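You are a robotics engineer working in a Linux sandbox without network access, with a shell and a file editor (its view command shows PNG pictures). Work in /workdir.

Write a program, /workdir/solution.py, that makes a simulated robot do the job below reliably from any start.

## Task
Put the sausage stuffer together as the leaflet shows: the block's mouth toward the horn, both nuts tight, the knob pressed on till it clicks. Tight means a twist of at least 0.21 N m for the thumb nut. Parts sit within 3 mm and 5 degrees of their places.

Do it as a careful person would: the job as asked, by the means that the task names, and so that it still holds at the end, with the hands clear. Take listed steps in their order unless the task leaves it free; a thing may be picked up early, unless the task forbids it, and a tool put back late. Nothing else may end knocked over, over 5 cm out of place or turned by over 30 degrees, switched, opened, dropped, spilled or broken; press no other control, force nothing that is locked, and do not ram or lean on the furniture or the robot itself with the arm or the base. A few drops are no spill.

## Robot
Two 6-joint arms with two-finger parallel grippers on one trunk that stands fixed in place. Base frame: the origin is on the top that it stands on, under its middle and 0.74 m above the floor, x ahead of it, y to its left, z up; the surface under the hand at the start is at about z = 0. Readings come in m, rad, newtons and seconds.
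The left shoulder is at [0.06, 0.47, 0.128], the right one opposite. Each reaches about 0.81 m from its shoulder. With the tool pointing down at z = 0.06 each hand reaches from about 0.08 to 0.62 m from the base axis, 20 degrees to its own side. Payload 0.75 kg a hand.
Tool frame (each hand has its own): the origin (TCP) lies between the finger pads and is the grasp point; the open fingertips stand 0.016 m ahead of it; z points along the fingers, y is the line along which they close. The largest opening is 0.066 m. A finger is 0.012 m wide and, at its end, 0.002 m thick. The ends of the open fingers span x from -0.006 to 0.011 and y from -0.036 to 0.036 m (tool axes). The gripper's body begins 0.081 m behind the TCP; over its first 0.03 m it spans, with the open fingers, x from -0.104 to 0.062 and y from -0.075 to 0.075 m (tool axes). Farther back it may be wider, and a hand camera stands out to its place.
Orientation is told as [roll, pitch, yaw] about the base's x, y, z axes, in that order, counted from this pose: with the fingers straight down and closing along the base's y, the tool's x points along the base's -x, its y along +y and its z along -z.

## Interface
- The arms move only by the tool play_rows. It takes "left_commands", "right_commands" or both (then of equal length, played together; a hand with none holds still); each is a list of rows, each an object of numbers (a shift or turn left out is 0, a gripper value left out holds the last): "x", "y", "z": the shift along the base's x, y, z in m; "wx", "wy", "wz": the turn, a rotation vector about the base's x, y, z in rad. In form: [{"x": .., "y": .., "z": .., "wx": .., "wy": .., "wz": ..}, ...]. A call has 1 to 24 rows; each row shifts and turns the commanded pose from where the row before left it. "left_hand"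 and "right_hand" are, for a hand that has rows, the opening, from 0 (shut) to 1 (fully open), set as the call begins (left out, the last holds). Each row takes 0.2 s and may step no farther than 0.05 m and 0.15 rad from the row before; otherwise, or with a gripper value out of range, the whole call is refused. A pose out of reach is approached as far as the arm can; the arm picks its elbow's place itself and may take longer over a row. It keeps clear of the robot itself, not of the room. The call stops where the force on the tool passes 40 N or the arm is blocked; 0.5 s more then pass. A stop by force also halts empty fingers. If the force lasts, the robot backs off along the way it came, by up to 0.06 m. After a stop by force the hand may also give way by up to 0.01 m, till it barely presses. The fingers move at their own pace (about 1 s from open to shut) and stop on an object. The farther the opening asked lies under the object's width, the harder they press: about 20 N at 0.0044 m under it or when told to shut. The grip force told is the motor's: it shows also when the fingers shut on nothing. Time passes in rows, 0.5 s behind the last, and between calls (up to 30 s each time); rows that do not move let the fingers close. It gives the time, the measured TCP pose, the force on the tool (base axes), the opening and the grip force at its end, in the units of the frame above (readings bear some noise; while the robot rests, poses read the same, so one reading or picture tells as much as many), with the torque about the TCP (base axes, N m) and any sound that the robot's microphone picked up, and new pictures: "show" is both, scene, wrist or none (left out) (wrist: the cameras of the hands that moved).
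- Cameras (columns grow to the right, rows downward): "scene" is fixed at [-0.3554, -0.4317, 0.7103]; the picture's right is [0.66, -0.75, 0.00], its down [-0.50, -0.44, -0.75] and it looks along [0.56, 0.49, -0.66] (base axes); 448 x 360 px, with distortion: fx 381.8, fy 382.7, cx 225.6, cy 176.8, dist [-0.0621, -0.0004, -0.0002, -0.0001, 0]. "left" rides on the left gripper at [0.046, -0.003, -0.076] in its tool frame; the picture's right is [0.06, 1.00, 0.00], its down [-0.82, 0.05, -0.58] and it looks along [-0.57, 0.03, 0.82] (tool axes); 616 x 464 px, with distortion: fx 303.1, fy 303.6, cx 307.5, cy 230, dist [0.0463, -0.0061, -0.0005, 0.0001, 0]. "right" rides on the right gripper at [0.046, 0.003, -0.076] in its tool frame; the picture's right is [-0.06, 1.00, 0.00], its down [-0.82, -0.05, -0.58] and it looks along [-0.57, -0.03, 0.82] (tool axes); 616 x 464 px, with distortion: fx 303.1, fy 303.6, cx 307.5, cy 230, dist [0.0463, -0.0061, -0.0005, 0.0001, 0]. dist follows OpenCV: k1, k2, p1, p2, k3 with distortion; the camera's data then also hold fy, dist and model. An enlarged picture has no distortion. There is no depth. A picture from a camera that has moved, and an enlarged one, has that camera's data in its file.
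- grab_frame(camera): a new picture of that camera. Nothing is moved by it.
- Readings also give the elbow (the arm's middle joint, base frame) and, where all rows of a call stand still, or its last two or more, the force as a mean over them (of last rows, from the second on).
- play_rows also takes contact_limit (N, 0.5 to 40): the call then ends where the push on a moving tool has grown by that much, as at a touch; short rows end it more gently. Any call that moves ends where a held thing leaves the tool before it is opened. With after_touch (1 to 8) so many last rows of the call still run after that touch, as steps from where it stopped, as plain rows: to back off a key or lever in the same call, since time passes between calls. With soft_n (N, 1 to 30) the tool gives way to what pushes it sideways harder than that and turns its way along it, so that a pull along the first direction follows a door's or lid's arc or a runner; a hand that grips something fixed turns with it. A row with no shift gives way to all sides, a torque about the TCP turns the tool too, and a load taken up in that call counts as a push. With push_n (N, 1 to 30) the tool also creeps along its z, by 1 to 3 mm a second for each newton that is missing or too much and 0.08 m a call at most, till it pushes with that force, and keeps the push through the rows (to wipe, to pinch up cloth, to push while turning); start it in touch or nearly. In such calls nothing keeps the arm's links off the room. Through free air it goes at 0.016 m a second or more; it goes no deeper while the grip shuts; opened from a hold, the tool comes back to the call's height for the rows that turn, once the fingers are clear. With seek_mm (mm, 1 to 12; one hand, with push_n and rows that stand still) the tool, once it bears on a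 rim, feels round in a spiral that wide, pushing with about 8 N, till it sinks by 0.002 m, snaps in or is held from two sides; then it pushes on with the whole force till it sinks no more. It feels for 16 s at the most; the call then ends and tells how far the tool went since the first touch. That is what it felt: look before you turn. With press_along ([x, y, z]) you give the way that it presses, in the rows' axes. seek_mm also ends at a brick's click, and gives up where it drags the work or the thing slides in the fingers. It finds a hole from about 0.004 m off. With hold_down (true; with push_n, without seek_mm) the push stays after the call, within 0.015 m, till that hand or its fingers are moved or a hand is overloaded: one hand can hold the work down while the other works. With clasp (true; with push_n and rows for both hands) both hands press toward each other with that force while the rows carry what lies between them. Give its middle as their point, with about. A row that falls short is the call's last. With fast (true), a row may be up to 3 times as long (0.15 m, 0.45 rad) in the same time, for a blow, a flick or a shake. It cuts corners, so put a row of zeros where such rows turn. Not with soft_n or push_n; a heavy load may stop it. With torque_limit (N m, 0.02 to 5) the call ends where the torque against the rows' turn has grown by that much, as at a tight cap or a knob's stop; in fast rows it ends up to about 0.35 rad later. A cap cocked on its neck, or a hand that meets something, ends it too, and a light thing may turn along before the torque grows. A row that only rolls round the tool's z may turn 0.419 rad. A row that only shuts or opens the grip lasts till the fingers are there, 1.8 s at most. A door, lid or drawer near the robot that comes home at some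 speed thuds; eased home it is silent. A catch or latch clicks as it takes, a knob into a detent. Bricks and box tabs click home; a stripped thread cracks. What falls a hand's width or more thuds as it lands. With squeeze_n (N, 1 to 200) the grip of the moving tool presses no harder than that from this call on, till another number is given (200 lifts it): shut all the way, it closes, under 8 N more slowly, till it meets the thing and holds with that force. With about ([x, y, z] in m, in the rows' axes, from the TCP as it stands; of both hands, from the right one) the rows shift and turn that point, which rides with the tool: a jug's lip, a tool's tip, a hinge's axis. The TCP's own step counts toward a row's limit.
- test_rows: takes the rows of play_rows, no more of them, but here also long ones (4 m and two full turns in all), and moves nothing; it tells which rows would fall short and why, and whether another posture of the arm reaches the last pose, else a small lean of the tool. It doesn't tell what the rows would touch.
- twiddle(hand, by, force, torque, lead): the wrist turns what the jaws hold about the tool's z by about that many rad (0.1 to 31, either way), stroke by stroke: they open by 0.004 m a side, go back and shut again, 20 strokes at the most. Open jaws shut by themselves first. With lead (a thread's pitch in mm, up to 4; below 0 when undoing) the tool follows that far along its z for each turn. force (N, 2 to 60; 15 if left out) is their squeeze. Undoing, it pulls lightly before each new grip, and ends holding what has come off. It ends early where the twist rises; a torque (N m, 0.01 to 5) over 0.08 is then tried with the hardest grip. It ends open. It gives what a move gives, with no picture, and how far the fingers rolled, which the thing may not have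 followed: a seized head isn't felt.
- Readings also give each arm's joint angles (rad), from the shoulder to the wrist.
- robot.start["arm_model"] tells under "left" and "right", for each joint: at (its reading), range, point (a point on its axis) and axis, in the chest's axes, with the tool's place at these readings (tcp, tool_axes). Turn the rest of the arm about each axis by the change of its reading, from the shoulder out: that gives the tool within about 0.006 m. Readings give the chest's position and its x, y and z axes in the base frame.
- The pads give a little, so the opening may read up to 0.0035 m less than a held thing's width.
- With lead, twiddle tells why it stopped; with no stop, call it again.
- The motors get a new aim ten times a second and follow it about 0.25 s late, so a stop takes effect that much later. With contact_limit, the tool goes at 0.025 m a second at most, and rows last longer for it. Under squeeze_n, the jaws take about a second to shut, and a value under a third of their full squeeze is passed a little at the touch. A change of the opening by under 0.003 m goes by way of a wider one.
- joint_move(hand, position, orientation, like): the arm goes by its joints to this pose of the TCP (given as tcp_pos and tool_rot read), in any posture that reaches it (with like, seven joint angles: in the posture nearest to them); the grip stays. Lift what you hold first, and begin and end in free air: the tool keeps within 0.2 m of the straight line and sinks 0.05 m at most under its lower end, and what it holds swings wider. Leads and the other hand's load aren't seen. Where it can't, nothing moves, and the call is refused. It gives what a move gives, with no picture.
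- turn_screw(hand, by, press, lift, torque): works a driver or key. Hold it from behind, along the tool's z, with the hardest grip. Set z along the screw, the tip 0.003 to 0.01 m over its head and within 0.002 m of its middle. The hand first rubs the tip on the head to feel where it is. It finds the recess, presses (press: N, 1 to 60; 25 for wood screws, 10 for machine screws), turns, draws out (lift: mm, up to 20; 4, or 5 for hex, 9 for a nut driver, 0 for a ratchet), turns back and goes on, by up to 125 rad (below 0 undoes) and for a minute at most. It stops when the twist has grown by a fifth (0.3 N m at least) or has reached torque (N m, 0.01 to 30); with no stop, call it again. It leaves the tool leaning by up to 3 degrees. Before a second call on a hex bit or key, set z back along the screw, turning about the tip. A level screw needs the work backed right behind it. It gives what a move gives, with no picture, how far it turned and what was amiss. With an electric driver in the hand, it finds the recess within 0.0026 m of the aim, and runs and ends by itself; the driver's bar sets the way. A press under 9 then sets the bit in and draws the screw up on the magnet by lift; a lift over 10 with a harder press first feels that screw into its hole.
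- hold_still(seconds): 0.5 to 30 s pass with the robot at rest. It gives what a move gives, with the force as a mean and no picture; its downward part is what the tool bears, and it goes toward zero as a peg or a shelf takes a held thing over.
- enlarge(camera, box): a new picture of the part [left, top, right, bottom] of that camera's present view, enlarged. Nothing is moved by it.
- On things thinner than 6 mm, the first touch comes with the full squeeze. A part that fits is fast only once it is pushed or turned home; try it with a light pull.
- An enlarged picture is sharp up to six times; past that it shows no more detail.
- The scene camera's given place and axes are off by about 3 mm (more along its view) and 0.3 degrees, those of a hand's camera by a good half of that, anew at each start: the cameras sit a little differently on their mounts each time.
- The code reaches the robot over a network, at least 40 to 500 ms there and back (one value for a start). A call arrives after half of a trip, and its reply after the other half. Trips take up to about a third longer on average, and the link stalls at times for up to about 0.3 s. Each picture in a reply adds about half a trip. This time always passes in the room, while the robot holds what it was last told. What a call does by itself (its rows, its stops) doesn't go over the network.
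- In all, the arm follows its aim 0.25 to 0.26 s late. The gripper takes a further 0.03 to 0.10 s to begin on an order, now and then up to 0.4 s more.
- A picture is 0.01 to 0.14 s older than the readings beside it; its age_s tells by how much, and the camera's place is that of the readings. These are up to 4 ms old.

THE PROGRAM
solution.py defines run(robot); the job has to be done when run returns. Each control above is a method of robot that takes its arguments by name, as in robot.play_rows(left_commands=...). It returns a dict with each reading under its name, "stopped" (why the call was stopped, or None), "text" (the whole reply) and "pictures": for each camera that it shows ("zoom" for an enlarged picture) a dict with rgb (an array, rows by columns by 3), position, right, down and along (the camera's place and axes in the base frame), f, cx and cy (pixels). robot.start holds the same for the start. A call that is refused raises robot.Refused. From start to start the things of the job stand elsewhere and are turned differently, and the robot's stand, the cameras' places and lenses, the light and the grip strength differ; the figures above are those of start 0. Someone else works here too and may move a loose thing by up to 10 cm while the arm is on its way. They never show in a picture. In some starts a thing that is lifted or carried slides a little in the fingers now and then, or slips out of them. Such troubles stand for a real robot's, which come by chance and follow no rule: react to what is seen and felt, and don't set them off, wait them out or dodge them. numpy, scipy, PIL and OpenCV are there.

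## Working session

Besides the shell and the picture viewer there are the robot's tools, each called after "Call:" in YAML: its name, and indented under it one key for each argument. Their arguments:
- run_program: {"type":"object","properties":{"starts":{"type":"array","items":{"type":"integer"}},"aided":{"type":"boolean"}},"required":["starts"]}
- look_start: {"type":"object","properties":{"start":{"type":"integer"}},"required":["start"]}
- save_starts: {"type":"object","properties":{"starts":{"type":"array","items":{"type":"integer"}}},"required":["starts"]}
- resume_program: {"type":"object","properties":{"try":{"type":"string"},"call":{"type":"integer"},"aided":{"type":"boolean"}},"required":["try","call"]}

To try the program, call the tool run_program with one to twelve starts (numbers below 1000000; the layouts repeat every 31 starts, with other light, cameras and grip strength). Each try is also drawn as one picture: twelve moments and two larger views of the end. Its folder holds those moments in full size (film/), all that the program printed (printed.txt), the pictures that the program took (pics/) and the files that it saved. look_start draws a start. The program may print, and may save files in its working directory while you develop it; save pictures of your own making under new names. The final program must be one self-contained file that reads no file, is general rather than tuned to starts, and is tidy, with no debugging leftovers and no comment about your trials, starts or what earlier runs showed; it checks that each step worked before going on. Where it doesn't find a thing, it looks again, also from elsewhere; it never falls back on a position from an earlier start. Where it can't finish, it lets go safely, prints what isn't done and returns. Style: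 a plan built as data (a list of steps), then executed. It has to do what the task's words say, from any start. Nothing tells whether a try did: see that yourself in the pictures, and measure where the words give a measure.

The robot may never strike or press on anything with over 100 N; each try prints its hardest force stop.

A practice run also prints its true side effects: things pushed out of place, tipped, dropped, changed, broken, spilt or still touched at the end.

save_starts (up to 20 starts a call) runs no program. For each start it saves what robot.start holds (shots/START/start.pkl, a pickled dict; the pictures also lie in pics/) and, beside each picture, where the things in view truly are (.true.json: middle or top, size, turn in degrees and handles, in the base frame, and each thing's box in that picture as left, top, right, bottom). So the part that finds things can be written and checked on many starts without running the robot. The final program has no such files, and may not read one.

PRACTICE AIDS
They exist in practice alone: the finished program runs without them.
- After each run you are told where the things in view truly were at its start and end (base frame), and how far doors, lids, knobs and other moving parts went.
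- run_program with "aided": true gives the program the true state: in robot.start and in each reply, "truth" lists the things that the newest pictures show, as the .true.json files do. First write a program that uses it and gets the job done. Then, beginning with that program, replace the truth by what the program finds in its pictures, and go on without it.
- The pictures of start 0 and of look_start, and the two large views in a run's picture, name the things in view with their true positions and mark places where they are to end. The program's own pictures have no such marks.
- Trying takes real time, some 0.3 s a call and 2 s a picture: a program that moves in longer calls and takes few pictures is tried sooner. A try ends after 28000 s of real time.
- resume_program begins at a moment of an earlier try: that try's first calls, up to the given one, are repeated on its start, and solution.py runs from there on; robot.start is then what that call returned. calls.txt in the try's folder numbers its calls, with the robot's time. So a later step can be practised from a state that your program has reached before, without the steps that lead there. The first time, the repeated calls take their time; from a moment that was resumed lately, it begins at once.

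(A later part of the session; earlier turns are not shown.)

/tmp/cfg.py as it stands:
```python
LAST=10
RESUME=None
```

```bash
cd /workdir; cat src/g_search.py src/h_room.py
```

```text
from f_world import *
# ---------------------------------------------------------------------------------------------
# Finding things whose place is unknown
# ---------------------------------------------------------------------------------------------


class Look(NamedTuple):
    """For a kind of thing: the height of its frame as laid out, its paint, points on top that show
    the paint, and by how many degrees about x it may be tipped where it lies after a fall."""
    height: float
    paint: str
    spots: list
    falls: tuple = (0, 90)


LOOKS = dict(
    base=Look(0, 'red', [(x, y, 16) for x in (-75, -40, 40, 75) for y in (-28, 42)] + [(0, -55, 16), (0, -70, 16)]),
    block=Look(BOARD, 'white', [(x, y, 34) for x in (-18, 0, 18) for y in (-18, 18)]),
    horn=Look(27, 'steel', [(x, y, 7) for x in (-4, 4) for y in (-3, -22, -42, -62, -82)], (4, -90)),
    barrel=Look(BOARD, 'steel', circle(22, 99)),
    plunger=Look(BOARD, 'white', circle(26, 20), (0, 100)),
    lid=Look(BOARD, 'black', circle(30, 10) + circle(11, 25, 4), (0, 180)),
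    sleeve=Look(BOARD, 'black', circle(6.5, 60, 4) + [(0, 0, z) for z in (10, 25, 40)]),
    bar=Look(18, 'red', [(x, y, 12) for x in (-72, -45, -20, 20, 45, 72) for y in (-10, 10)]),
    bush=Look(BOARD, 'brass', circle(11, 22), (0, 90, 180)),
    nut=Look(BOARD, 'black', circle(11, 18)),
    knob=Look(BOARD, 'brown', circle(15, 37) + [(0, 0, 41)], (0, 80, 180)),
    leaflet=Look(0, 'white', [(x, .5 * s, .866 * s) for x in (-203, 203) for s in (20, 150, 280)]
                 + [(x, 3, 5) for x in (-100, 0, 100)]))


def lowest(shape, T):
    return apply(T, shape.skin)[..., 2].min(-1)


def rests(kind, fallen):
    """The poses in which a kind of thing may rest over the origin, but for a turn about z."""
    tipped = [turned(X, angle * DEG) for angle in LOOKS[kind].falls]
    if fallen:
        return [lifted(T, BOARD / 2 - lowest(SHAPES[kind], T)) for T in tipped]
    return [pose(LOOKS[kind].height * Z)]


def lookalikes(kind, T, fallen):
    """The poses that give about the same outline as T."""
    shape = SHAPES[kind]
    if kind == 'block':
        turns = Rotation.create_group('O' if fallen else 'C4').as_rotvec()
    elif kind == 'horn':
        turns = [0 * Z, np.pi * Z]
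    else:
        turns = [0 * X, np.pi * X][:1 + (fallen and kind not in ('sleeve', 'bar', 'plunger'))]
    return T @ pose(shape.middle, turns) @ pose(-shape.middle)


def paint_map(picture, paint):
    """How much each pixel looks like a paint, 0 to 1, judged against the wood around it."""
    log = np.log(cv2.GaussianBlur(picture.rgb, (0, 0), 1.2) + 4)
    bright, red, yellow = log[..., 0], log[..., 0] - log[..., 1], log[..., 1] - log[..., 2]
    lit = bright > np.median(bright) - .2
    sure = lit & (yellow > np.percentile(yellow[lit], 60))
    bright, red, yellow = (a - np.median(a[sure]) for a in (bright, red, yellow))
    wood = np.float32((bright > -.5) & (np.abs(red - .7 * yellow) < .17) & (np.abs(red + yellow) < .45))
    around = functools.partial(cv2.blur, ksize=(91, 91))
    bright, red, yellow = (a - around(a * wood) / (around(wood) + .02) for a in (bright, red, yellow))
    margins = dict(red=[(red - .7 * yellow - .2) / .1],
                   white=[(-red - yellow - .2) / .1, (bright + .35) / .1],
                   steel=[(-red - yellow - .15) / .1],
                   black=[(-bright - .3) / .15, (-red - yellow - .05) / .1],
                   brass=[(yellow - .1) / .1],
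                   brown=[(-bright - .05) / .1, (red + .12) / .06, (.5 - red + yellow) / .1])[paint]
    return np.clip(.5 + .5 * np.min(margins, axis=0), 0, 1)


def free_view(world, picture):
    """Which pixels the robot itself does not hide."""
    C, step = world.camera(picture.camera), 4
    col, row = np.meshgrid(*(np.arange(step / 2, size, step) for size in picture.size))
    flat = (np.c_[col.ravel(), row.ravel()] - picture.centre) / picture.focal
    flat /= 1 + picture.bend[0] * dot(flat, flat)[:, None]
    far = apply(C, 1500 * np.c_[flat, np.ones(len(flat))])
    hidden = np.zeros(len(far), bool)
    for _, shape, T in world.screens(picture.camera):
        hidden |= shape.hides(apply(inverse(T), C[:3, 3]), apply(inverse(T), far), -1.5)
    return cv2.resize(hidden.reshape(col.shape).astype(np.uint8), tuple(picture.size)) == 0


def candidates(world, picture, kind, rest, centre, extent, count=5):
    """The best-matching poses of a kind of thing resting within extent of centre, with scores."""
    shape, (_, paint, spots, _) = SHAPES[kind], LOOKS[kind]
    turning = shape.period if abs(rest[2, 2]) > .99 else 2 * np.pi
    if rest[2, 2] < .9:
        spots = spots + .4 * (shape.skin.mean(0) - spots)
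    C = world.camera(picture.camera)
    to_camera, free, painted = inverse(C), free_view(world, picture), paint_map(picture, paint)
    middle = apply(rest, shape.samples[:, :3]).mean(0) * [1, 1, 0]
    rest = pose(-middle) @ rest
    radius = np.linalg.norm(apply(rest, shape.samples[:, :3])[:, :2], axis=1).max()
    pixel_size = np.linalg.norm(C[:3, 3] - [*centre[:2], 40]) / picture.focal[0]

    def at(place):
        return pose((place[0], place[1], 0), place[2] * Z) @ rest

    def lookup(image, pixels):
        col, row = np.moveaxis(np.clip(pixels + .5, 0, picture.size - 1).astype(int), -1, 0)
        return image[row, col] * picture.inside(pixels)

    def share(points, shifts):
        pixels = picture.project(apply(to_camera, points + shifts[:, None]))
        shown = lookup(free, pixels)
        return (lookup(painted, pixels) * shown).sum(1) / np.maximum(shown.sum(1), .7 * len(points))

    def colour(place, shifts):
        around = np.add(circle(radius + 12, BOARD, 12), [*place[:2], 0])
        return share(apply(at(place), spots), shifts) * (1 - .8 * share(around, shifts) ** 2)

    def scores(place, shifts, blur, samples):
        body = [(kind, shape, at(place))]
        seen = world.outline(picture, body, body, clip=False).thinned(samples)
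        pixels = picture.project(apply(to_camera, seen.point + shifts[:, None]))
        shown = lookup(free, pixels)
        edges = (picture.agreement(pixels, seen.normal, seen.tone, blur) * shown).sum(1)
        edges /= np.maximum(shown.sum(1), .7 * shown.shape[1])
        return (.2 + .8 * edges) * (.2 + .8 * colour(place, shifts))

    def grid(step, half):
        x, y = np.meshgrid(*[np.arange(-half, half + 1) * step] * 2)
        return np.c_[x.ravel(), y.ravel(), np.zeros(x.size)]

    def distinct(scored):
        picked = []
        for score, place in sorted(scored, key=lambda item: -item[0]):
            if len(picked) < count and all(norm((place - other)[:2]) > 3 * step
                                           or abs(wrap(place[2] - other[2], turning or 1)) > .6
                                           for _, other in picked):
                picked.append((score, place))
        return picked

    blur = float(np.clip(round(radius / pixel_size / 12), 2, 8))
    step = 1.3 * blur * pixel_size
    turn_step = 1.5 * step / radius
    tile, found = grid(step, 10), []
    for yaw in np.arange(0, turning or 1e-9, turn_step):
        for corner in grid(21 * step, int(extent / (21 * step) + .5)):
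            place = np.r_[centre[:2], yaw] + corner
            shifts = tile[colour(place, tile) > .45]
            if len(shifts):
                score = scores(place, shifts, blur, 60)
                found += [(score[i], place + shifts[i]) for i in np.argsort(-score)[:12]]
    results = []
    for _, place in distinct(found):
        for fine, sharp in ((.5, blur), (.25, max(1., blur / 2)), (.12, max(1., blur / 4))):
            shifts = grid(fine * step, 3)
            turns = np.arange(-2, 3) * fine * turn_step if turning else [0]
            score = np.array([scores(place + turn * Z, shifts, sharp, 150) for turn in turns])
            i, j = np.unravel_index(score.argmax(), score.shape)
            place = place + turns[i] * Z + shifts[j]
        results.append((float(score.max()), place))
    return [(score, at(place)) for score, place in distinct(results)]
from g_search import *
# ---------------------------------------------------------------------------------------------
# Free space: clearance, routes, grasps and viewpoints
# ---------------------------------------------------------------------------------------------


class Trouble(Exception):
    """Something did not go as it should."""


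class NoRoom(Trouble):
    """A move could not be planned, and nothing has moved."""


class Room:
    """The free space of one hand with a given opening and with whatever it holds."""

    def __init__(self, world, hand, opening=None, ignore=()):
        self.world, self.hand, self.chain = world, hand, world.chains[hand]
        held, other = world.held(hand), OTHER[hand]
        opening = world.width[hand] if opening is None else opening
        points = [PALM.skin] + [FINGERS[side].skin + side * opening / 2 * Y for side in (-1, 1)]
        if held:
            points.append(apply(inverse(world.pose(hand)) @ world.pose(held), world.things[held].shape.skin))
        points = np.vstack(points)
        cell = np.unique(points // 30, axis=0, return_inverse=True)[1].ravel()
        sizes = np.bincount(cell)
        self.clusters = np.array([np.resize(points[cell == i], (sizes.max(), 3)) for i in range(len(sizes))])
        self.centres = self.clusters.mean(1)
        self.radii = norm(self.clusters - self.centres[:, None]).max(1)
        bodies = [body for body in world.bodies() if body[0] != held and body[0] not in ignore]
        bodies += [(None, TRUNK, np.eye(4)), (None, TABLE, pose(world.floor * Z))]
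        bodies += [] if other in ignore else world.limbs(other) + world.fingers(other)
        self.obstacles = [(shape, inverse(T)) for _, shape, T in bodies]

    def gaps(self, poses, limit):
        """For each tool pose (rows) the gap to each obstacle, up to a limit."""
        _, joints, _ = self.chain.links(self.chain.solve(poses))
        along = np.linspace(0, 1, 10)[:, None]
        forearm = joints[:, [2]] * (1 - along) + joints[:, [4]] * along
        centres = np.hstack([apply(poses, self.centres), forearm])
        gaps = np.full((len(poses), len(self.obstacles)), float(limit))
        for column, (shape, to_own) in zip(gaps.T, self.obstacles):
            rough = shape.distance(apply(to_own, centres.reshape(-1, 3))).reshape(len(poses), -1)
            np.minimum(column, rough[:, len(self.radii):].min(1) - LIMB_RADIUS, out=column)
            row, cluster = np.nonzero(rough[:, :len(self.radii)] - self.radii < limit)
            if len(row):
                points = apply(to_own @ poses[row], self.clusters[cluster])
                np.minimum.at(column, row, shape.distance(points.reshape(-1, 3)).reshape(len(row), -1).min(1))
        return gaps

    def cost(self, poses, wanted=12):
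        """What speaks against each tool pose: narrow gaps, joints near their ends, a twisted wrist."""
        flat = poses.reshape(-1, 4, 4)
        q = self.world.angles_for(self.hand, flat)
        margin, cost = self.chain.margin(q), np.full(len(flat), np.inf)
        able = margin > .04
        if able.any():
            gaps = self.gaps(flat[able], wanted)
            cost[able] = (20 * (1 - gaps / wanted) ** 2 + 2.5 * np.maximum(6 - gaps, 0) ** 2).sum(1)
        cost += 100 * np.maximum(.25 - margin, 0) ** 2 + .1 * np.abs(q[:, [3, 5]]).sum(1)
        return cost.reshape(poses.shape[:-2])

    def path(self, start, end, vias=()):
        """Closely spaced tool poses by way of some points. The tool turns between the first and
        the last of these, keeping what it holds upright as far as the wrist can bend."""
        corners = np.array([start[:3, 3], *vias, end[:3, 3]])
        first, last = self.chain.solve(start), self.chain.solve(end)
        legs = norm(np.diff(corners, axis=0)) + .01
        turning = np.r_[0, legs[1:-1], 0] if len(vias) else legs
        turning = turning / turning.sum()
        marks = np.r_[0, np.cumsum(np.hypot(legs, 130 * np.abs(last - first)[3:].max() * turning))]
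        at = spaced(0, marks[-1], 9)
        share = np.interp(at, marks, np.r_[0, np.cumsum(turning)])[:, None]
        poses = self.chain.forward(first + share * (last - first))
        up = start[2, :3] + share * (end[2, :3] - start[2, :3])
        poses = pose(turn=swing(dot(poses[:, :3, :3], up[:, None]), Z)) @ poses
        poses[:, :3, 3] = np.transpose([np.interp(at, marks, column) for column in corners.T])
        for _ in range(4):
            q = self.chain.solve(poses)
            q[:, 4] -= .55 * np.maximum(q[:, 4] - max(self.chain.limits[4, 1] - .15, first[4], last[4]), 0)
            poses[:, :3, :3] = self.chain.forward(q)[:, :3, :3]
        return poses

    def route(self, end, wanted=22):
        """A short path with room to spare from where the tool is, and the least gap at each pose."""
        start, rng = self.world.pose(self.hand), np.random.default_rng(0)
        a, b = start[:3, 3], end[:3, 3]
        options = [[]]
        for _ in range(400):
            top = max(a[2], b[2]) + 220 * rng.uniform() ** 2
            near, far = (p + (top - p[2]) * min(1, rng.uniform(0, 1.4)) * Z for p in (a, b))
            middle = near + rng.uniform(.2, .8) * (far - near) + 90 * rng.uniform() * rng.normal(size=3)
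            options.append([near, np.r_[middle[:2], top], far])
        lengths = [norm(np.diff([a, *vias, b], axis=0)).sum() for vias in options]
        least = np.minimum(self.gaps(np.array([start, end]), 7).min(0) - 1.5, 5)
        best, found, patience = np.inf, None, np.inf
        for i in np.argsort(lengths):
            if lengths[i] > best - 60 or patience < 0:
                break
            poses = self.path(start, end, options[i])
            q = self.world.angles_for(self.hand, poses)
            margin = self.chain.margin(q)
            if margin.min() < min(.02, margin[0] - .01) or np.abs(np.diff(q, axis=0)).max() > 1:
                continue
            patience -= 1
            if (self.gaps(poses[::4], 5) < least).any():
                continue
            gaps = self.gaps(poses, wanted)
            cost = lengths[i] + 100 * ((1 - gaps / wanted) ** 2).sum()
            if cost < best and (gaps >= least).all():
                best, found, patience = cost, (poses, gaps.min(1)), 40
        if found is None:
            raise NoRoom(f'the {self.hand} hand has no free way')
        return found

    def viewpoint(self, target, distance, azimuth, slope, roll):
        """A free tool pose whose camera sees the target from about the given place. The azimuth is
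        that of the line of sight, the slope is counted from straight down."""
        changes = np.array(list(itertools.product((0, 1, 2, 3), (0, 1, -1, 2, -2), (0, 1, -1, 2, -2),
                                                  (0, 1, -1, 2, -2, 4, -4))))
        distances, azimuths, slopes, rolls = ([distance, azimuth, slope, roll] + changes * [25, .25, .15, .4]).T
        poses = (pose(target) @ turned(Z, azimuths) @ turned(Y, np.pi - slopes) @ turned(Z, rolls)
                 @ pose(np.outer(-distances, Z), SIGHT * Y) @ pose(-self.world.mounts[self.hand][:3, 3]))
        cost = 3 * self.cost(poses, 22) + dot(changes, changes)
        if cost.min() > 100:
            raise NoRoom(f'the {self.hand} hand has no place to look from')
        return poses[cost.argmin()]


# The angle between the tool's axis and the line of sight that passes clear of the open fingers.
SIGHT = 18 * DEG
# The point of the tool that bears on a held thing.
PAD = np.array([3, 0, 10])


class Grip(NamedTuple):
    """How a kind of thing may be held: its width there, the opening before and after, points of
    the thing for the pads, the greatest tilt of the tool and its heading, both in degrees."""
    width: float
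    opening: float
    points: list
    tilt: int = 45
    heading: int = 0


GRIPS = dict(block=Grip(46, 63, [(0, y, z) for z in (19, 25) for y in (0, -8, 8)], 50, 90),
             horn=Grip(17, 36, [(0, -33, -1)], 30, 90),
             barrel=Grip(3, 24, [(0, 36.6, 87)], 10),
             plunger=Grip(12, 38, [(0, 0, z) for z in (100, 120, 140)]),
             lid=Grip(31.2, 52, [(0, 0, 21)]),
             sleeve=Grip(17.7, 38, [(0, 0, 50)], 55),
             bar=Grip(33.6, 52, [(0, 0, 7)]),
             bush=Grip(29.8, 48, [(0, 0, 20)]),
             nut=Grip(31.4, 50, [(0, 0, 13)]),
             knob=Grip(43.7, 62, [(0, 0, 28)]))


class Grasp(NamedTuple):
    """The tool's pose on the thing, the thing's turn at its seat, and how far above the seat it is
    let go to slide home."""
    tool: np.ndarray
    spin: float
    slide: float


def backed(T, distance):
    return T @ pose(-distance * Z)


def choose_grasp(world, hand, name, seat, height, slides=(0,)):
    """The grasp with most room both where the thing is and on the way down from height to its seat."""
    thing = world.things[name]
    grip = GRIPS[thing.kind]
    styles = list(itertools.product(grip.points, (0, 180), range(-grip.tilt, grip.tilt + 1, 5)))
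    if thing.shape.period == 0 and not np.any(np.array(grip.points)[:, :2]):
        styles = [style for style in styles if style[1] == 0]
    tools = np.array([pose(point, (grip.heading + flip) * DEG * Z) @ DOWN @ turned(Y, tilt * DEG) @ pose(-PAD)
                      for point, flip, tilt in styles])
    spins = np.arange(0, 359 * DEG, thing.shape.period or 15 * DEG)
    tools = turned(Z, spins) @ tools[:, None]
    room = Room(world, hand, grip.opening, ignore=[OTHER[hand]])
    taken = world.pose(name) @ tools
    taking = room.cost(taken) + room.cost(backed(taken, 40)) + 8 * (1 + taken[..., 2, 2])
    room = Room(world, hand, grip.width + 10, ignore=[name, OTHER[hand]])
    put = seat @ tools
    putting = np.array([room.cost(lifted(put, slide)) + .3 * slide for slide in slides])
    putting += room.cost(lifted(put, height)) + room.cost(lifted(put, .6 * height)) + 8 * (1 + put[..., 2, 2])
    total = taking.min(1) + putting.min((0, 2))
    style = total.argmin()
    if total[style] > 150:
        raise NoRoom(f'there is no room to handle the {name}')
    slide, spin = np.unravel_index(putting[:, style].argmin(), (len(slides), len(spins)))
    best = taking[style].argmin()
    return Grasp(tools[style, best], spins[spin] - spins[best], slides[slide])
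```

```bash
cd /workdir; cat src/i_arm.py src/j_cell.py
```

```text
from h_room import *
# ---------------------------------------------------------------------------------------------
# Moving an arm whose joints are soft and stick
# ---------------------------------------------------------------------------------------------

FULLY_OPEN = 66.


class Arm:
    """Friction holds a joint until its aim leads it by some slack, and its load lets it sag. The
    leads for both ways of turning are learnt from each move."""
    SLACK = np.array([2.5, 7.5, 6, 2.5, 2.5, 2]) / 1000
    WAYS = np.array([[-1], [1]])

    def __init__(self, robot, world, hand):
        self.robot, self.world, self.hand, self.chain = robot, world, hand, world.chains[hand]
        self.aim, self.reply = self.q.copy(), robot.start
        self.leads = self.WAYS * self.SLACK
        self.sag, self.sag_weight = np.zeros(6), np.full(6, .2)

    @property
    def q(self):
        return self.world.q[self.hand]

    @property
    def pose(self):
        return self.world.pose(self.hand)

    @property
    def width(self):
        return self.world.width[self.hand]

    def call(self, control, **arguments):
        self.reply = getattr(self.robot, control)(**arguments)
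        self.world.note(self.reply)

    def reset_aim(self):
        """Rows only shift the robot's aim. A small move by the joints sets it to a known pose."""
        T = lifted(self.chain.forward(self.q), 12)
        self.call('joint_move', hand=self.hand, position=(T[:3, 3] / 1000).tolist(),
                  orientation=Rotation.from_matrix((T @ DOWN)[:3, :3]).as_euler('xyz').tolist())
        self.aim = self.q.copy() if self.reply['stopped'] else self.chain.solve(T)

    def play(self, aims, opening=None, **options):
        """Send joint aims as rows; tells whether all were played."""
        poses = self.chain.forward(np.vstack([self.aim, *aims]))
        steps = [difference(b, a) / [1000, 1000, 1000, 1, 1, 1] for a, b in zip(poses, poses[1:])]
        options[self.hand + '_commands'] = [dict(zip(('x', 'y', 'z', 'wx', 'wy', 'wz'), step.tolist()))
                                            for step in steps]
        if opening is not None:
            options[self.hand + '_hand'] = min(1., opening / FULLY_OPEN)
        self.call('play_rows', **options)
        self.aim = self.q.copy() if self.reply['stopped'] else aims[-1]
        return not self.reply['stopped']

    def lead(self, way):
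        return self.leads.mean(0) + way * (self.leads[1] - self.leads[0]) / 2

    def learn(self, way):
        """Note the lag of the joints after a free move, in which they turned this way or stuck."""
        lag = self.aim - self.q
        surprise = (lag - self.leads) * ((way == self.WAYS) | (self.WAYS * (lag - self.leads) > 0))
        self.leads = self.leads + .7 * surprise + .35 * surprise[::-1]

    def grip(self, opening, **options):
        self.play([self.aim], opening, **options)

    def relax(self):
        """Stop pushing on whatever the hand touches."""
        self.play([self.q + self.lead(0)])

    def follow(self, poses, strides, opening=None):
        """Go along closely spaced poses, by at most the stride there, in mm, for each row."""
        q = self.world.angles_for(self.hand, poses)
        steps = np.array([difference(b, a) for a, b in zip(poses, poses[1:])])
        rows = np.r_[0, np.cumsum(np.max([norm(steps[:, :3]) / strides, norm(steps[:, 3:]) / .135,
                                          np.abs(np.diff(q, axis=0)).max(1) / .17], axis=0) + 1e-6)]
        marks = np.linspace(0, max(rows[-1] - .35, .7 * rows[-1]), int(rows[-1] + .65) + 1)
        goals = np.transpose([np.interp(np.r_[marks, rows[-1]], rows, joint) for joint in q.T])
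        aims, way, kept = [], np.zeros(6), 1.
        extra = self.leads - self.WAYS * self.SLACK + self.sag * self.world.load(self.hand, goals[0])
        for goal, step in zip(goals[1:], np.diff(goals, axis=0)):
            way, load = np.clip(way + step / .002, -1, 1), self.world.load(self.hand, goal)
            kept *= np.exp(-norm(step) / .6)
            self.leads = self.WAYS * self.SLACK - self.sag * load + kept * extra
            aims.append(goal + self.lead(way))
        aims = self.within_reach(aims + aims[-1:])
        for begin in range(0, len(aims), 24):
            if not self.play(aims[begin:begin + 24], opening):
                raise Trouble(f'the {self.hand} hand was stopped: {self.reply["stopped"]}')
        self.learn(way)
        self.sag_weight += (1 - kept) * load ** 2
        self.sag += (1 - kept) * load * (self.q - self.aim + way * self.SLACK - self.sag * load) / self.sag_weight

    def within_reach(self, aims):
        """The aims, with more put between wherever a step is too long for one row."""
        out = []
        for start, end in zip([self.aim] + aims, aims):
            step = difference(*self.chain.forward(np.array([end, start])))
            out += list(np.linspace(start, end, int(max(norm(step[:3]) / 48, norm(step[3:]) / .148)) + 2)[1:])
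        return out

    def travel(self, T, opening=None):
        """Go to a tool pose by a route that keeps clear of everything."""
        poses, gaps = Room(self.world, self.hand, max(self.width, opening or 0)).route(T)
        self.follow(poses, np.clip(1.6 * np.minimum(gaps[1:], gaps[:-1]), 9, 36), opening)

    def slide(self, T, stride=14, opening=None):
        """Go straight to a tool pose nearby."""
        shares = np.linspace(0, 1, 8)[:, None]
        self.follow(moved(self.pose, shares * difference(T, self.pose)), stride, opening)

    def nudge(self, T, rows=1, free=True):
        """One small step. Unless the way is known to be free, a step that falls far short is put
        down to a touch and teaches nothing."""
        before, goal, start = self.q, self.world.angles_for(self.hand, T), self.pose
        aim = goal + self.lead(np.clip((goal - before) / .0015, -1, 1))
        played = self.play(self.within_reach(list(np.linspace(self.aim, aim, rows + 1)[1:])))
        if played and (free or norm(difference(T, self.pose)[:3]) < .3 * norm(difference(T, start)[:3])):
            self.learn(np.clip((self.q - before) / .0015, -1, 1))

    def settle(self, T, point=PAD, tolerance=.6, tries=5):
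        """Nudge until a point, given in tool axes, is where it would be at the tool pose T."""
        for attempt in range(tries):
            error = apply(T, point) - apply(self.pose, point)
            if (norm(error * [1, 1, .35]) < tolerance * (1 + .15 * attempt)
                    and norm(difference(T, self.pose)[3:]) < .012):
                break
            self.nudge(T)
from i_arm import *
# ---------------------------------------------------------------------------------------------
# Looking about
# ---------------------------------------------------------------------------------------------

# Azimuth, slope and roll of a hand's camera, in degrees.
TOP_VIEWS = ((170, 25, -100), (90, 5, -130), (0, 20, -100), (-90, 30, 0), (90, 30, 0), (0, 20, 100))
SIDE_VIEWS = ((0, 40, 0), (110, 35, -60), (-110, 35, 60), (180, 30, -100), (55, 40, 0), (-55, 40, 0))


class Cell:
    """The robot, its arms and cameras, and what it knows of the table."""

    def __init__(self, robot):
        self.robot, self.world = robot, World(robot.start)
        self.arms = {hand: Arm(robot, self.world, hand) for hand in HANDS}
        self.lenses = {camera: Picture(camera, data) for camera, data in robot.start['pictures'].items()}
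        self.missing, self.watching = {}, None

    def shoot(self, camera, point=None, half=65):
        """A new picture; with a point, enlarged to show about half mm above and below it."""
        if point is None:
            data = self.robot.grab_frame(camera=camera)['pictures'][camera]
        else:
            lens, local = self.lenses[camera], apply(inverse(self.world.camera(camera)), point)
            size = lens.size * np.clip(2 * half * lens.focal[1] / max(local[2], 1) / lens.size[1], 1 / 6, .9)
            corner = np.clip(lens.project(local) - size / 2, 0, lens.size - size)
            box = np.r_[corner, corner + size].astype(int).tolist()
            data = self.robot.enlarge(camera=camera, box=box)['pictures']['zoom']
        picture = Picture(camera, data)
        self.world.admit(picture)
        return picture

    def outward(self, hand, point):
        return bearing(point - self.world.chains[hand].shoulder)

    def view(self, hand, target, distance, azimuth, slope, roll):
        """Aim a hand's camera; the angles are in degrees, with azimuth 0 away from its shoulder."""
        side = self.world.chains[hand].side
        T = Room(self.world, hand, FULLY_OPEN).viewpoint(
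            target, distance, self.outward(hand, target) + side * azimuth * DEG, slope * DEG, side * roll * DEG)
        self.watching = None
        self.arms[hand].travel(T, FULLY_OPEN)

    def try_view(self, *view):
        try:
            self.view(*view)
        except NoRoom:
            return False
        return True

    def middle(self, name):
        return apply(self.world.pose(name), self.world.things[name].shape.middle)

    def locate_base(self):
        """Find the base, and the leaflet as an obstacle, with the scene camera."""
        world, picture = self.world, self.lenses['scene']
        for attempt in range(3):
            found = {kind: candidates(world, picture, kind, np.eye(4), 260 * X, 260)
                     for kind in ('base', 'leaflet')}
            if all(poses and poses[0][0] > .53 for poses in found.values()):
                for kind, poses in found.items():
                    world.put(kind, poses[0][1], spread(4, .3, .1, 2), camera='scene')
                return
            for arm in self.arms.values():
                arm.travel(pose(arm.chain.shoulder * [1, .8, 0] + (300 - 100 * attempt, 0, 300)) @ DOWN)
            picture = self.shoot('scene')
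        raise Trouble('the base is not to be seen')

    def calibrate(self, hand):
        """Learn an arm's errors by looking at the base with the wrist turned in several ways."""
        world, good = self.world, 0
        for azimuth, slope, roll in ((0, 25, -100), (0, 20, 0), (0, 25, 100), (30, 35, 50), (-30, 35, -50)):
            self.view(hand, apply(world.pose('base'), 40 * Z), 320, azimuth, slope, roll)
            picture = self.shoot(hand)
            before = world.x.copy(), world.P.copy()
            world.orient(picture, 'base')
            world.observe([picture])
            if picture.fits.get('base', Fit()).share > .55:
                good += 1
            else:
                world.x, world.P = before
            if good == 3:
                return
        raise Trouble(f'the {hand} hand does not see the base')

    def weigh(self, picture, name, T, sigma):
        """How well a thing near the pose T fits a picture, and its best pose. Nothing is learnt."""
        world = self.world
        world.put(name, T, np.zeros(6), camera=picture.camera)
        before = world.x.copy(), world.P.copy()
        world.seek([picture], name, sigma, self.middle(name))
        world.align([picture], [[name]])
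        result = picture.fits.pop(name, Fit()), world.pose(name)
        world.x, world.P = before
        del world.things[name]
        return result

    def identify(self, hand, name, T, fallen):
        """Check a guess in close pictures, from as many sides as it takes to tell which way round
        the thing lies."""
        world, kind = self.world, name.split()[0]
        shape, sigma = SHAPES[kind], spread(3, 4, 5, 5) if fallen else spread(2, .5, .4, 3)
        middle, half = apply(T, shape.middle), norm(shape.skin - shape.middle).max() + 15
        guesses = lookalikes(kind, T, fallen)
        evidence = np.zeros(len(guesses))
        for view in (None, *SIDE_VIEWS):
            if view and not self.try_view(hand, middle, 280, *view):
                continue
            picture = self.shoot(hand, middle, half)
            fits, guesses = map(np.array, zip(*(self.weigh(picture, name, guess, sigma) for guess in guesses)))
            evidence += (2 * fits[:, 0] - 1) * fits[:, 1]
            share, size = fits[evidence.argmax()]
            shown, rivals = share > .55 and size > 30, evidence > evidence.max() - max(8, .06 * size)
            if not shown and not view:
                return False
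            guesses, evidence = guesses[rivals], evidence[rivals]
            if shown and len(guesses) == 1:
                world.put(name, guesses[0], sigma, camera=hand)
                world.observe([picture])
                return True
        return False

    def guesses(self, picture, name, centre, fallen):
        """Where a thing may be in a picture, away from the known things, the likeliest first."""
        def free(T):
            return all(np.mean(shape.distance(apply(inverse(U) @ T, SHAPES[kind].skin)) < -3 - 7 * fallen) < .03
                       and shape.distance(apply(inverse(U) @ T, SHAPES[kind].middle[None]))[0] > 2
                       for _, shape, U in self.world.bodies() + [(None, TRUNK, np.eye(4))])

        kind = name.split()[0]
        found = sum((candidates(self.world, picture, kind, rest, centre, 220) for rest in rests(kind, fallen)), [])
        return [T for score, T in sorted(found, key=lambda item: -item[0]) if score > .45 and free(T)][:3]

    def lose(self, name):
        self.missing[name] = self.middle(name)
        del self.world.things[name]

    def scan(self, hand, centre, view, names, fallen):
        """Look down on a part of the table for some missing things."""
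        picture = None
        for name in names:
            if picture is None or norm(self.arms[hand].pose[:3, 3] - place) > 5:
                if not self.try_view(hand, np.r_[centre[:2], 30], 300, *view):
                    return
                picture = self.shoot(hand)
                self.world.observe([picture])
                place = self.arms[hand].pose[:3, 3]
            if any(self.identify(hand, name, T, fallen) for T in self.guesses(picture, name, centre, fallen)):
                del self.missing[name]

    def nearest(self, point):
        return min(HANDS, key=lambda hand: norm(point - self.world.chains[hand].shoulder))

    def side(self, hand):
        """The middle of the table between the base and an arm."""
        return (self.world.pose('base')[:3, 3] + self.world.chains[hand].shoulder) / 2

    def find(self, fallen=()):
        """Look for the missing things, first where they were last, from ever more sides, and
        also elsewhere. The hands keep high until all are found."""
        self.world.floor = POST_TOP + 10
        for attempt, view in enumerate(2 * TOP_VIEWS):
            for hand in HANDS:
                names = [name for name, place in self.missing.items()
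                         if self.nearest(place) == hand or attempt >= len(TOP_VIEWS)]
                if names:
                    centre = np.mean([self.missing[name] for name in names], axis=0)
                    centre = centre if attempt < len(TOP_VIEWS) else self.side(hand)
                    self.scan(hand, centre, view, names, attempt >= 2 or any(name in fallen for name in names))
        if self.missing:
            raise Trouble('not to be seen: ' + ', '.join(self.missing))
        self.world.floor = BOARD

    def survey(self, steps):
        for arm in self.arms.values():
            arm.reset_aim()
        self.locate_base()
        for hand in HANDS:
            self.calibrate(hand)
            self.try_view(hand, self.side(hand) * [1, 1, 0], 330, *TOP_VIEWS[0])
        self.missing = {step.name: self.side(step.hand) for step in steps if step.action == 'fit'}
        self.find()
        self.world.observe([self.shoot('scene', apply(self.world.pose('base'), 90 * Z), 140)])
```

```bash
cd /workdir; cat src/k_job.py dev/harness.py dev/mk.py dev/sum.sh
```

```text
from j_cell import *
# ---------------------------------------------------------------------------------------------
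# The plan
# ---------------------------------------------------------------------------------------------


class Mark(NamedTuple):
    """A place for a part's frame, as a point in the frame of another thing."""
    on: str
    point: tuple


class Step(NamedTuple):
    """A part goes down to its seat through gates: places where it must be true to enter."""
    action: str
    name: str
    hand: str
    seat: Mark
    gates: tuple = ()
    slides: tuple = (0,)


ROD = Mark('plunger', (0, 0, ROD_TOP))
BAR_HEIGHT = 169.5


def on_post(hand, z):
    return Mark('base', (POST if hand == 'right' else -POST, 0, z))


PLAN = [
    Step('fit', 'block', 'left', Mark('base', (0, 0, 16)), (Mark('base', (0, 0, 42)), Mark('base', (0, 0, 23)))),
    Step('fit', 'horn', 'right', Mark('base', (0, -24, 34)), (Mark('base', (0, -25, 63)), Mark('base', (0, -24, 51)))),
    Step('fit', 'barrel', 'left', Mark('block', (0, 0, 33.7)), (Mark('block', (0, 0, 42)),)),
    Step('fit', 'plunger', 'left', Mark('barrel', (0, 0, 8)), (Mark('barrel', (0, 0, 100)),)),
    Step('fit', 'lid', 'left', Mark('barrel', (0, 0, 94)), (ROD, Mark('barrel', (0, 0, 100)))),
    Step('fit', 'sleeve 1', 'right', on_post('right', 109), (on_post('right', POST_TOP),), (0, 10, 20, 30, 40)),
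    Step('fit', 'sleeve 2', 'right', on_post('left', 109), (on_post('left', POST_TOP),), (0, 10, 20, 30, 40)),
    Step('fit', 'bar', 'right', Mark('base', (0, 0, BAR_HEIGHT)), (ROD, Mark('base', (0, 0, POST_TOP)))),
    Step('fit', 'bush', 'right', Mark('bar', (0, 0, 1)), (ROD, Mark('bar', (0, 0, 12)))),
    Step('fit', 'nut 1', 'right', on_post('right', BAR_HEIGHT + 12), (on_post('right', POST_TOP),)),
    Step('fit', 'nut 2', 'right', on_post('left', BAR_HEIGHT + 12), (on_post('left', POST_TOP),)),
    Step('fit', 'knob', 'right', Mark('plunger', (0, 0, ROD_TOP - 15)), (ROD,)),
]

# ---------------------------------------------------------------------------------------------
# Doing it
# ---------------------------------------------------------------------------------------------


class Job(Cell):
    HOVER = 12

    def __init__(self, robot):
        super().__init__(robot)
        self.grasp, self.fallen = None, set()

    def place(self, mark, spin=0.):
        """The pose of a part at a mark: upright, and turned by spin from the base's heading."""
        T = self.world.pose('base') @ turned(Z, spin)
        T[:3, 3] = apply(self.world.pose(mark.on), mark.point)
        return T

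    def watch(self, hand):
        """Park a hand so that it sees the stuffer from another side than the scene camera does."""
        if self.watching != hand:
            target = apply(self.world.pose('base'), 150 * Z)
            scene = bearing(target - self.world.scene[:3, 3]) - self.outward(hand, target)
            side = self.world.chains[hand].side
            azimuth = min((-35, 35), key=lambda angle: abs(np.cos(side * angle * DEG - scene)))
            self.view(hand, target, 290, azimuth, 60, 0)
            self.watching = hand

    def confirm(self, hand, name, doubt):
        """Take a fresh look at a thing, which somebody may have moved."""
        world, picture = self.world, self.shoot(hand)
        before = world.x.copy(), world.P.copy()
        world.seek([picture], name, spread(doubt, .4, .2, doubt), self.middle(name))
        world.observe([picture])
        if picture.fits.get(name, Fit()).share < .45:
            world.x, world.P = before
            self.lose(name)
            raise Trouble(f'the {name} is no longer where it was')

    def take(self, step):
        world, arm, name = self.world, self.arms[step.hand], step.name
        grip = GRIPS[world.things[name].kind]
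        seat = self.place(step.seat)
        height = self.place(step.gates[0])[2, 3] + self.HOVER - seat[2, 3]
        self.grasp = grasp = choose_grasp(world, step.hand, name, seat, height, step.slides)
        arm.travel(backed(world.pose(name) @ grasp.tool, 40), grip.opening)
        self.confirm(step.hand, name, 2)
        arm.slide(world.pose(name) @ grasp.tool)
        self.confirm(step.hand, name, .7)
        arm.settle(world.pose(name) @ grasp.tool, tolerance=.8, tries=3)
        T = world.pose(name)
        arm.grip(0)
        if not grip.width - 4.5 < arm.width < grip.width + 3:
            raise Trouble(f'the fingers missed the {name}')
        world.put(name, T, spread(.8, .5, 1, 1), step.hand)
        arm.slide(lifted(arm.pose, 24), 8)

    def inspect(self, hand, name, point, sigma, wide=False):
        """Measure a part, and what is around a point, with all three cameras."""
        world = self.world
        pictures = [self.shoot(hand), self.shoot(OTHER[hand], point), self.shoot('scene', point)]
        for other, thing in world.things.items():
            if other == 'base' or thing.parent == 'base':
                world.loosen(other, spread(.3, .02, .02, .1))
        if wide:
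            world.seek(pictures, name, sigma, world.pose(hand)[:3, 3] if world.held(hand) else self.middle(name))
        else:
            world.loosen(name, sigma)
        world.observe(pictures)
        fits = np.array([picture.fits.get(name, Fit()) for picture in pictures])
        return np.average(fits[:, 0], weights=np.minimum(fits[:, 1], 60) + 1e-6)

    def holding_at(self, hand, T):
        """The tool pose that brings what the hand holds to pose T."""
        return T @ inverse(self.world.pose(self.world.held(hand))) @ self.world.pose(hand)

    def hover(self, hand, T, tolerance=.6):
        arm = self.arms[hand]
        origin = apply(inverse(arm.pose), self.world.pose(self.world.held(hand))[:3, 3])
        arm.settle(self.holding_at(hand, T), origin, tolerance)

    def lower(self, hand, T, stride=9):
        """Lower the held part toward pose T in short steps; gives how far above it came to rest."""
        def above():
            return self.world.pose(name)[2, 3] - T[2, 3]

        name, least = self.world.held(hand), 0
        while (height := above()) > 2:
            depth = np.clip(height, least, stride)
            self.arms[hand].nudge(self.holding_at(hand, lifted(T, height - depth)), 2, free=False)
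            stuck = above() > height - 1
            if stuck and depth >= 6:
                break
            least = depth + 3 if stuck else 0
        return above()

    def enter(self, step, gate):
        """Pass a gate. Where the part lands on the rim, try the likeliest place not yet tried."""
        world, hand, name = self.world, step.hand, step.name
        offsets = np.array(list(itertools.product(np.arange(-5, 5.1, .5), np.arange(-5, 5.1, .5), [0])))
        belief = np.exp(-.5 * (norm(offsets) / 1.2) ** 2) + .03 * np.exp(-.5 * (norm(offsets) / 3.5) ** 2)
        for attempt in range(9):
            if attempt % 3 == 2:
                self.hover(hand, lifted(self.place(gate, self.grasp.spin), 6), 2)
                self.inspect(hand, name, self.place(gate)[:3, 3], spread(1, 1, 2, 1), wide=True)
            T = self.place(gate, self.grasp.spin)
            trial = pose(offsets[belief.argmax()]) @ T
            self.hover(hand, lifted(trial, 3))
            if self.lower(hand, lifted(trial, -6)) < 3:
                return
            missed = (world.pose(name)[:3, 3] - T[:3, 3]) * [1, 1, 0]
            belief *= 1 - .8 * np.exp(-(norm(offsets - missed) / 1.5) ** 4)
        raise Trouble(f'the {name} does not go in')

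    def fit(self, step):
        world, hand, name, arm = self.world, step.hand, step.name, self.arms[step.hand]
        grip = GRIPS[world.things[name].kind]
        self.watch(OTHER[hand])
        self.take(step)
        picture = self.shoot(hand)
        world.seek([picture], name, spread(1.5, 1.5, 3, 2), arm.pose[:3, 3])
        world.observe([picture])
        spin = self.grasp.spin
        arm.travel(self.holding_at(hand, lifted(self.place(step.gates[0], spin), self.HOVER)))
        if self.inspect(hand, name, self.place(step.gates[0])[:3, 3] + 15 * Z, spread(2, 3, 3, 2), wide=True) < .4:
            raise Trouble(f'the {name} is not seen in the fingers')
        for gate in step.gates:
            if gate != step.gates[0]:
                self.lower(hand, lifted(self.place(gate, spin), 4))
            self.enter(step, gate)
        seat = lifted(self.place(step.seat, spin), self.grasp.slide)
        press = 0 if self.grasp.slide else 4
        left = self.lower(hand, lifted(seat, -press)) - press
        if left > 2.5:
            raise Trouble(f'the {name} sticks {left:.0f} mm above its seat')
        arm.relax()
        world.put(name, lifted(world.pose(name), -self.grasp.slide), spread(.5, .5, .5, .5), 'base')
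        arm.grip(grip.width + 12)
        arm.slide(backed(arm.pose, 35))
        share = self.inspect(hand, name, self.middle(name), spread(1, 1, 1, 1), wide=True)
        error = difference(world.pose(name), self.place(step.seat, spin))
        if share < .4 or norm(error[:3]) > 3:
            raise Trouble(f'the {name} is not in its place')

    def recover(self, step):
        """Get clear after a trouble, and find again what has gone missing."""
        world, arm, name = self.world, self.arms[step.hand], step.name
        if world.held(step.hand):
            arm.grip(0)
            if arm.width > GRIPS[world.things[name].kind].width - 4.5:
                raise Trouble('held')
            self.lose(name)
            self.fallen.add(name)
        if not self.missing:
            raise Trouble('other')
        self.find(self.fallen)

    def perform(self, step):
        for attempt in range(4):
            try:
                return getattr(self, step.action)(step)
            except Trouble as trouble:
                print(trouble)
                self.recover(step)
        raise Trouble(f'the {step.name} is not in its place')
import pickle, base64, zlib, time, traceback, copy
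np.set_printoptions(linewidth=200, suppress=True, formatter={'float': lambda v: '%.1f' % v})
D6 = np.array([1, 1, 1, 1 / DEG, 1 / DEG, 1 / DEG])
LOG = []; QUIET = [False, 0]
class Spy:
    def __init__(s, robot): s.r, s.start, s.Refused, s.n, s.t, s.truth = robot, robot.start, robot.Refused, 0, 0, None
    def __getattr__(s, name):
        def f(**k):
            s.n += 1; r = getattr(s.r, name)(**k); LOG.append((s.n, name, k, {a: b for a, b in r.items() if a not in ('pictures', 'truth')})); s.t = r.get('time', s.t); s.truth = r.get('truth') or s.truth
            if 'time' in r:
                odd = [l for l in r['text'].split('\n') if not l.startswith(('time', 'left_', 'right_', 'chest', 'stops so', 'left joints allow', 'right joints allow'))]
                if odd or r['stopped']: print('      !', s.n, name, odd, r['stopped'] if str(r['stopped']) not in str(odd) else '')
            return r
        return f
def overlay(w, pic, gamma=.75):
    im = (255 * (pic.rgb[:, :, ::-1] / 255) ** gamma).astype(np.uint8).copy(); h = pic.camera
    seen = w.outline(pic, w.bodies() + w.fingers('left') + w.fingers('right'), w.screens(h) + w.bodies())
    for u in seen.pixel: cv2.circle(im, tuple(np.round(u * 16).astype(int)), 12, (0, 255, 0), -1, cv2.LINE_AA, 4)
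    return im
def wrap_method(cls, name, after=None, before=None):
    if not hasattr(cls, name): return
    old = getattr(cls, name)
    def new(self, *a, **k):
        m = before(self, *a, **k) if before else None
        r = old(self, *a, **k)
        if after: after(self, r, m, *a, **k)
        return r
    setattr(cls, name, new)
def pack(p):
    d = {k: v for k, v in vars(p).items() if k not in ('rgb', 'fields', 'slope', 'fits')}; d['png'] = cv2.imencode('.png', p.rgb.astype(np.uint8))[1]; return d
def instrument(spy):
    def pre(w, pics, *a, **k):
        if not QUIET[0]: pickle.dump((w, [pack(p) for p in pics], a, k, spy.truth), open('look%04d%s.pkl' % (spy.n, 's' if a else ''), 'wb'))
        return {n: w.pose(n) for n in list(w.things) + list(HANDS)}
    def post(w, r, m, pics, *a, **k):
        names = [n for n in w.things if any(n in p.fits for p in pics)]
        main = [n for n in names if w.things[n].parent or n == 'base' or any(p.fits.get(n, Fit(1)).share < .5 and p.fits[n].size > 15 for p in pics) or norm(difference(w.pose(n), m[n])[:3]) > .6]
        print('    look', spy.n, ''.join(p.camera[0] for p in pics), ' '.join('%s %s%s' % (n, ','.join('%d/%d' % (100 * p.fits[n].share, p.fits[n].size) if n in p.fits else '-' for p in pics), difference(w.pose(n), m[n]) * D6 if norm(difference(w.pose(n), m[n]) * D6) > .7 else '') for n in main))
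        for p in pics: cv2.imwrite('ov%04d%s.jpg' % (spy.n, p.camera[0]), overlay(w, p))
    wrap_method(World, 'observe', post, pre)
    wrap_method(World, 'seek', lambda w, r, m, pics, name, *a: QUIET[0] or print('    seek', name, round(r, 2), difference(w.pose(name), m[name]) * D6), pre)
    wrap_method(Cell, 'identify', lambda c, r, m, h, name, T, fallen: (r and not fallen) or print('    identify', r, name, (c.world.pose(name) if r else T)[:3, 2:].T.ravel()))
    def weigh_pre(c, p, name, T, sigma):
        if QUIET[1] != spy.n: pre(c.world, [p], name, T, sigma, 'weigh')
        QUIET[:] = True, spy.n
    wrap_method(Cell, 'weigh', lambda *a: QUIET.__setitem__(0, False), weigh_pre)
    wrap_method(Room, 'route', lambda s, r, m, *a: print('    route', s.hand, len(r[0]), 'gap', r[1].min().round(1), 'to', r[0][-1][:3, 3], 'cpu %.1f' % (time.process_time() - m)), lambda *a: time.process_time())
    wrap_method(Arm, 'nudge', lambda s, r, m, T, rows=1, free=True: print('      nudge' if free else '      push ', spy.n, 'z %.1f' % s.pose[2, 3], 'err', difference(s.pose, T)[:3], 'F', np.array(s.reply[s.hand + '_contact_force']), 'w %.1f' % s.width))
    wrap_method(Arm, 'follow', lambda s, r, m, P, *a: print('      follow', spy.n, 'err', difference(s.pose, P[-1]) * D6, 'w %.1f' % s.width))
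    wrap_method(Arm, 'grip', lambda s, r, m, o, **k: print('      grip', spy.n, o, s.width, s.reply[s.hand + '_grip_force']))
    wrap_method(Job, 'lower', lambda s, r, m, *a, **k: print('    lowered, left %.1f' % r))
    wrap_method(Job, 'take', lambda s, r, m, step, *a, **k: print('    grasp tilt %.0f' % (np.arcsin(s.grasp.tool[2, 0]) / DEG), s.grasp.tool[:3, 3], 'slide', s.grasp.slide))
def checkpoint(job, spy, i):
    state = {k: v for k, v in vars(job).items() if k not in ('robot', 'arms', 'lenses')}
    lenses = {c: {k: v for k, v in vars(p).items() if k not in ('rgb', 'fields', 'slope')} for c, p in job.lenses.items()}
    world = dict(vars(state.pop('world')))
    world['things'] = {n: {k: v for k, v in vars(t).items() if k != 'shape'} for n, t in world['things'].items()}
    world['chains'] = {h: vars(c) for h, c in world['chains'].items()}
    state['grasp'] = state['grasp'] and tuple(state['grasp'])
    pickle.dump((i, spy.n, state, world, lenses, {h: {k: v for k, v in vars(a).items() if isinstance(v, (np.ndarray, float, int))} for h, a in job.arms.items()}), open('cp%02d.pkl' % i, 'wb'))
    print('CHECKPOINT', i, 'call', spy.n, 't', spy.t, 'cpu %.0f' % time.process_time())
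def blank(cls, d):
    o = cls.__new__(cls); o.__dict__.update(d); return o
def thaw(world):
    w = blank(World, world); w.chains = {h: blank(Chain, c) for h, c in w.chains.items()}
    w.things = {n: blank(Thing, dict(t, shape=SHAPES[t['kind']])) for n, t in w.things.items()}; return w
def freeze(w):
    d = dict(vars(w)); d['things'] = {n: {k: v for k, v in vars(t).items() if k != 'shape'} for n, t in w.things.items()}
    d['chains'] = {h: vars(c) for h, c in w.chains.items()}; return d
World.__reduce__ = lambda w: (dict, (freeze(w),))
def restore(spy, blob):
    i, n, state, world, lenses, aims = pickle.loads(zlib.decompress(base64.b85decode(blob)))
    job = blank(Job, state); job.robot = spy; job.world = thaw(world); spy.n = n
    job.grasp = job.grasp and Grasp(*job.grasp)
    job.lenses = {c: blank(Picture, d) for c, d in lenses.items()}
    job.arms = {h: Arm(spy, job.world, h) for h in HANDS}
    for h in HANDS: vars(job.arms[h]).update(aims[h])
    return job, i
def run(robot):
    spy = Spy(robot); instrument(spy); job = None
    try:
        if RESUME: job, first = restore(spy, RESUME)
        else:
            job, first = Job(spy), 0; job.survey(PLAN)
        for i, step in list(enumerate(PLAN))[first:LAST]:
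            checkpoint(job, spy, i); print('STEP', i, step.action, step.name)
            job.perform(step) if hasattr(job, 'perform') else getattr(job, step.action)(step)
            print('  placed', step.name, (inverse(job.world.pose('base')) @ job.world.pose(step.name))[:3, 3])
        checkpoint(job, spy, min(LAST, len(PLAN)))
        if LAST > len(PLAN) and hasattr(job, 'finish'): job.finish()
        if 'extra' in globals(): extra(job)
    except Exception as e:
        print('FAILED', spy.n, repr(e)); isinstance(e, Trouble) or print(traceback.format_exc()[-900:])
    pickle.dump(LOG, open('log.pkl', 'wb'))
    print('END t', spy.t, 'cpu %.0f' % time.process_time()); print(' ' * 2500)
"""mk.py LAST [run cp] [extra.py]"""
import sys,glob,base64,zlib,pickle
sys.path.insert(0,'/workdir/dev')
from build import build
a=sys.argv[1:]; ex=[x for x in a if x.endswith('.py')]; a=[x for x in a if x not in ex]
blob=None
if len(a)>1:
    raw=open(glob.glob(f'/workdir/runs/{a[1]}*')[0]+'/cp%02d.pkl'%int(a[2]),'rb').read(); blob=base64.b85encode(zlib.compress(raw)); print('resume at call',pickle.loads(raw)[1])
open('/tmp/cfg.py','w').write(f'LAST={a[0]}\nRESUME={blob!r}\n')
build(sorted(glob.glob('/workdir/src/*.py'))+['/tmp/cfg.py','/workdir/dev/harness.py']+ex)
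for d in /workdir/runs/$1_*; do echo "== $(basename $d)"; grep -v -E "^ +(look|seek|route|follow|nudge|push|grip|lowered|grasp)|^ *$|^CHECK|^STEP|placed" $d/printed.txt | cut -c1-${2:-170}; grep placed $d/printed.txt | sed 's/ *placed//' | tr '\n' ' '; echo; done
```

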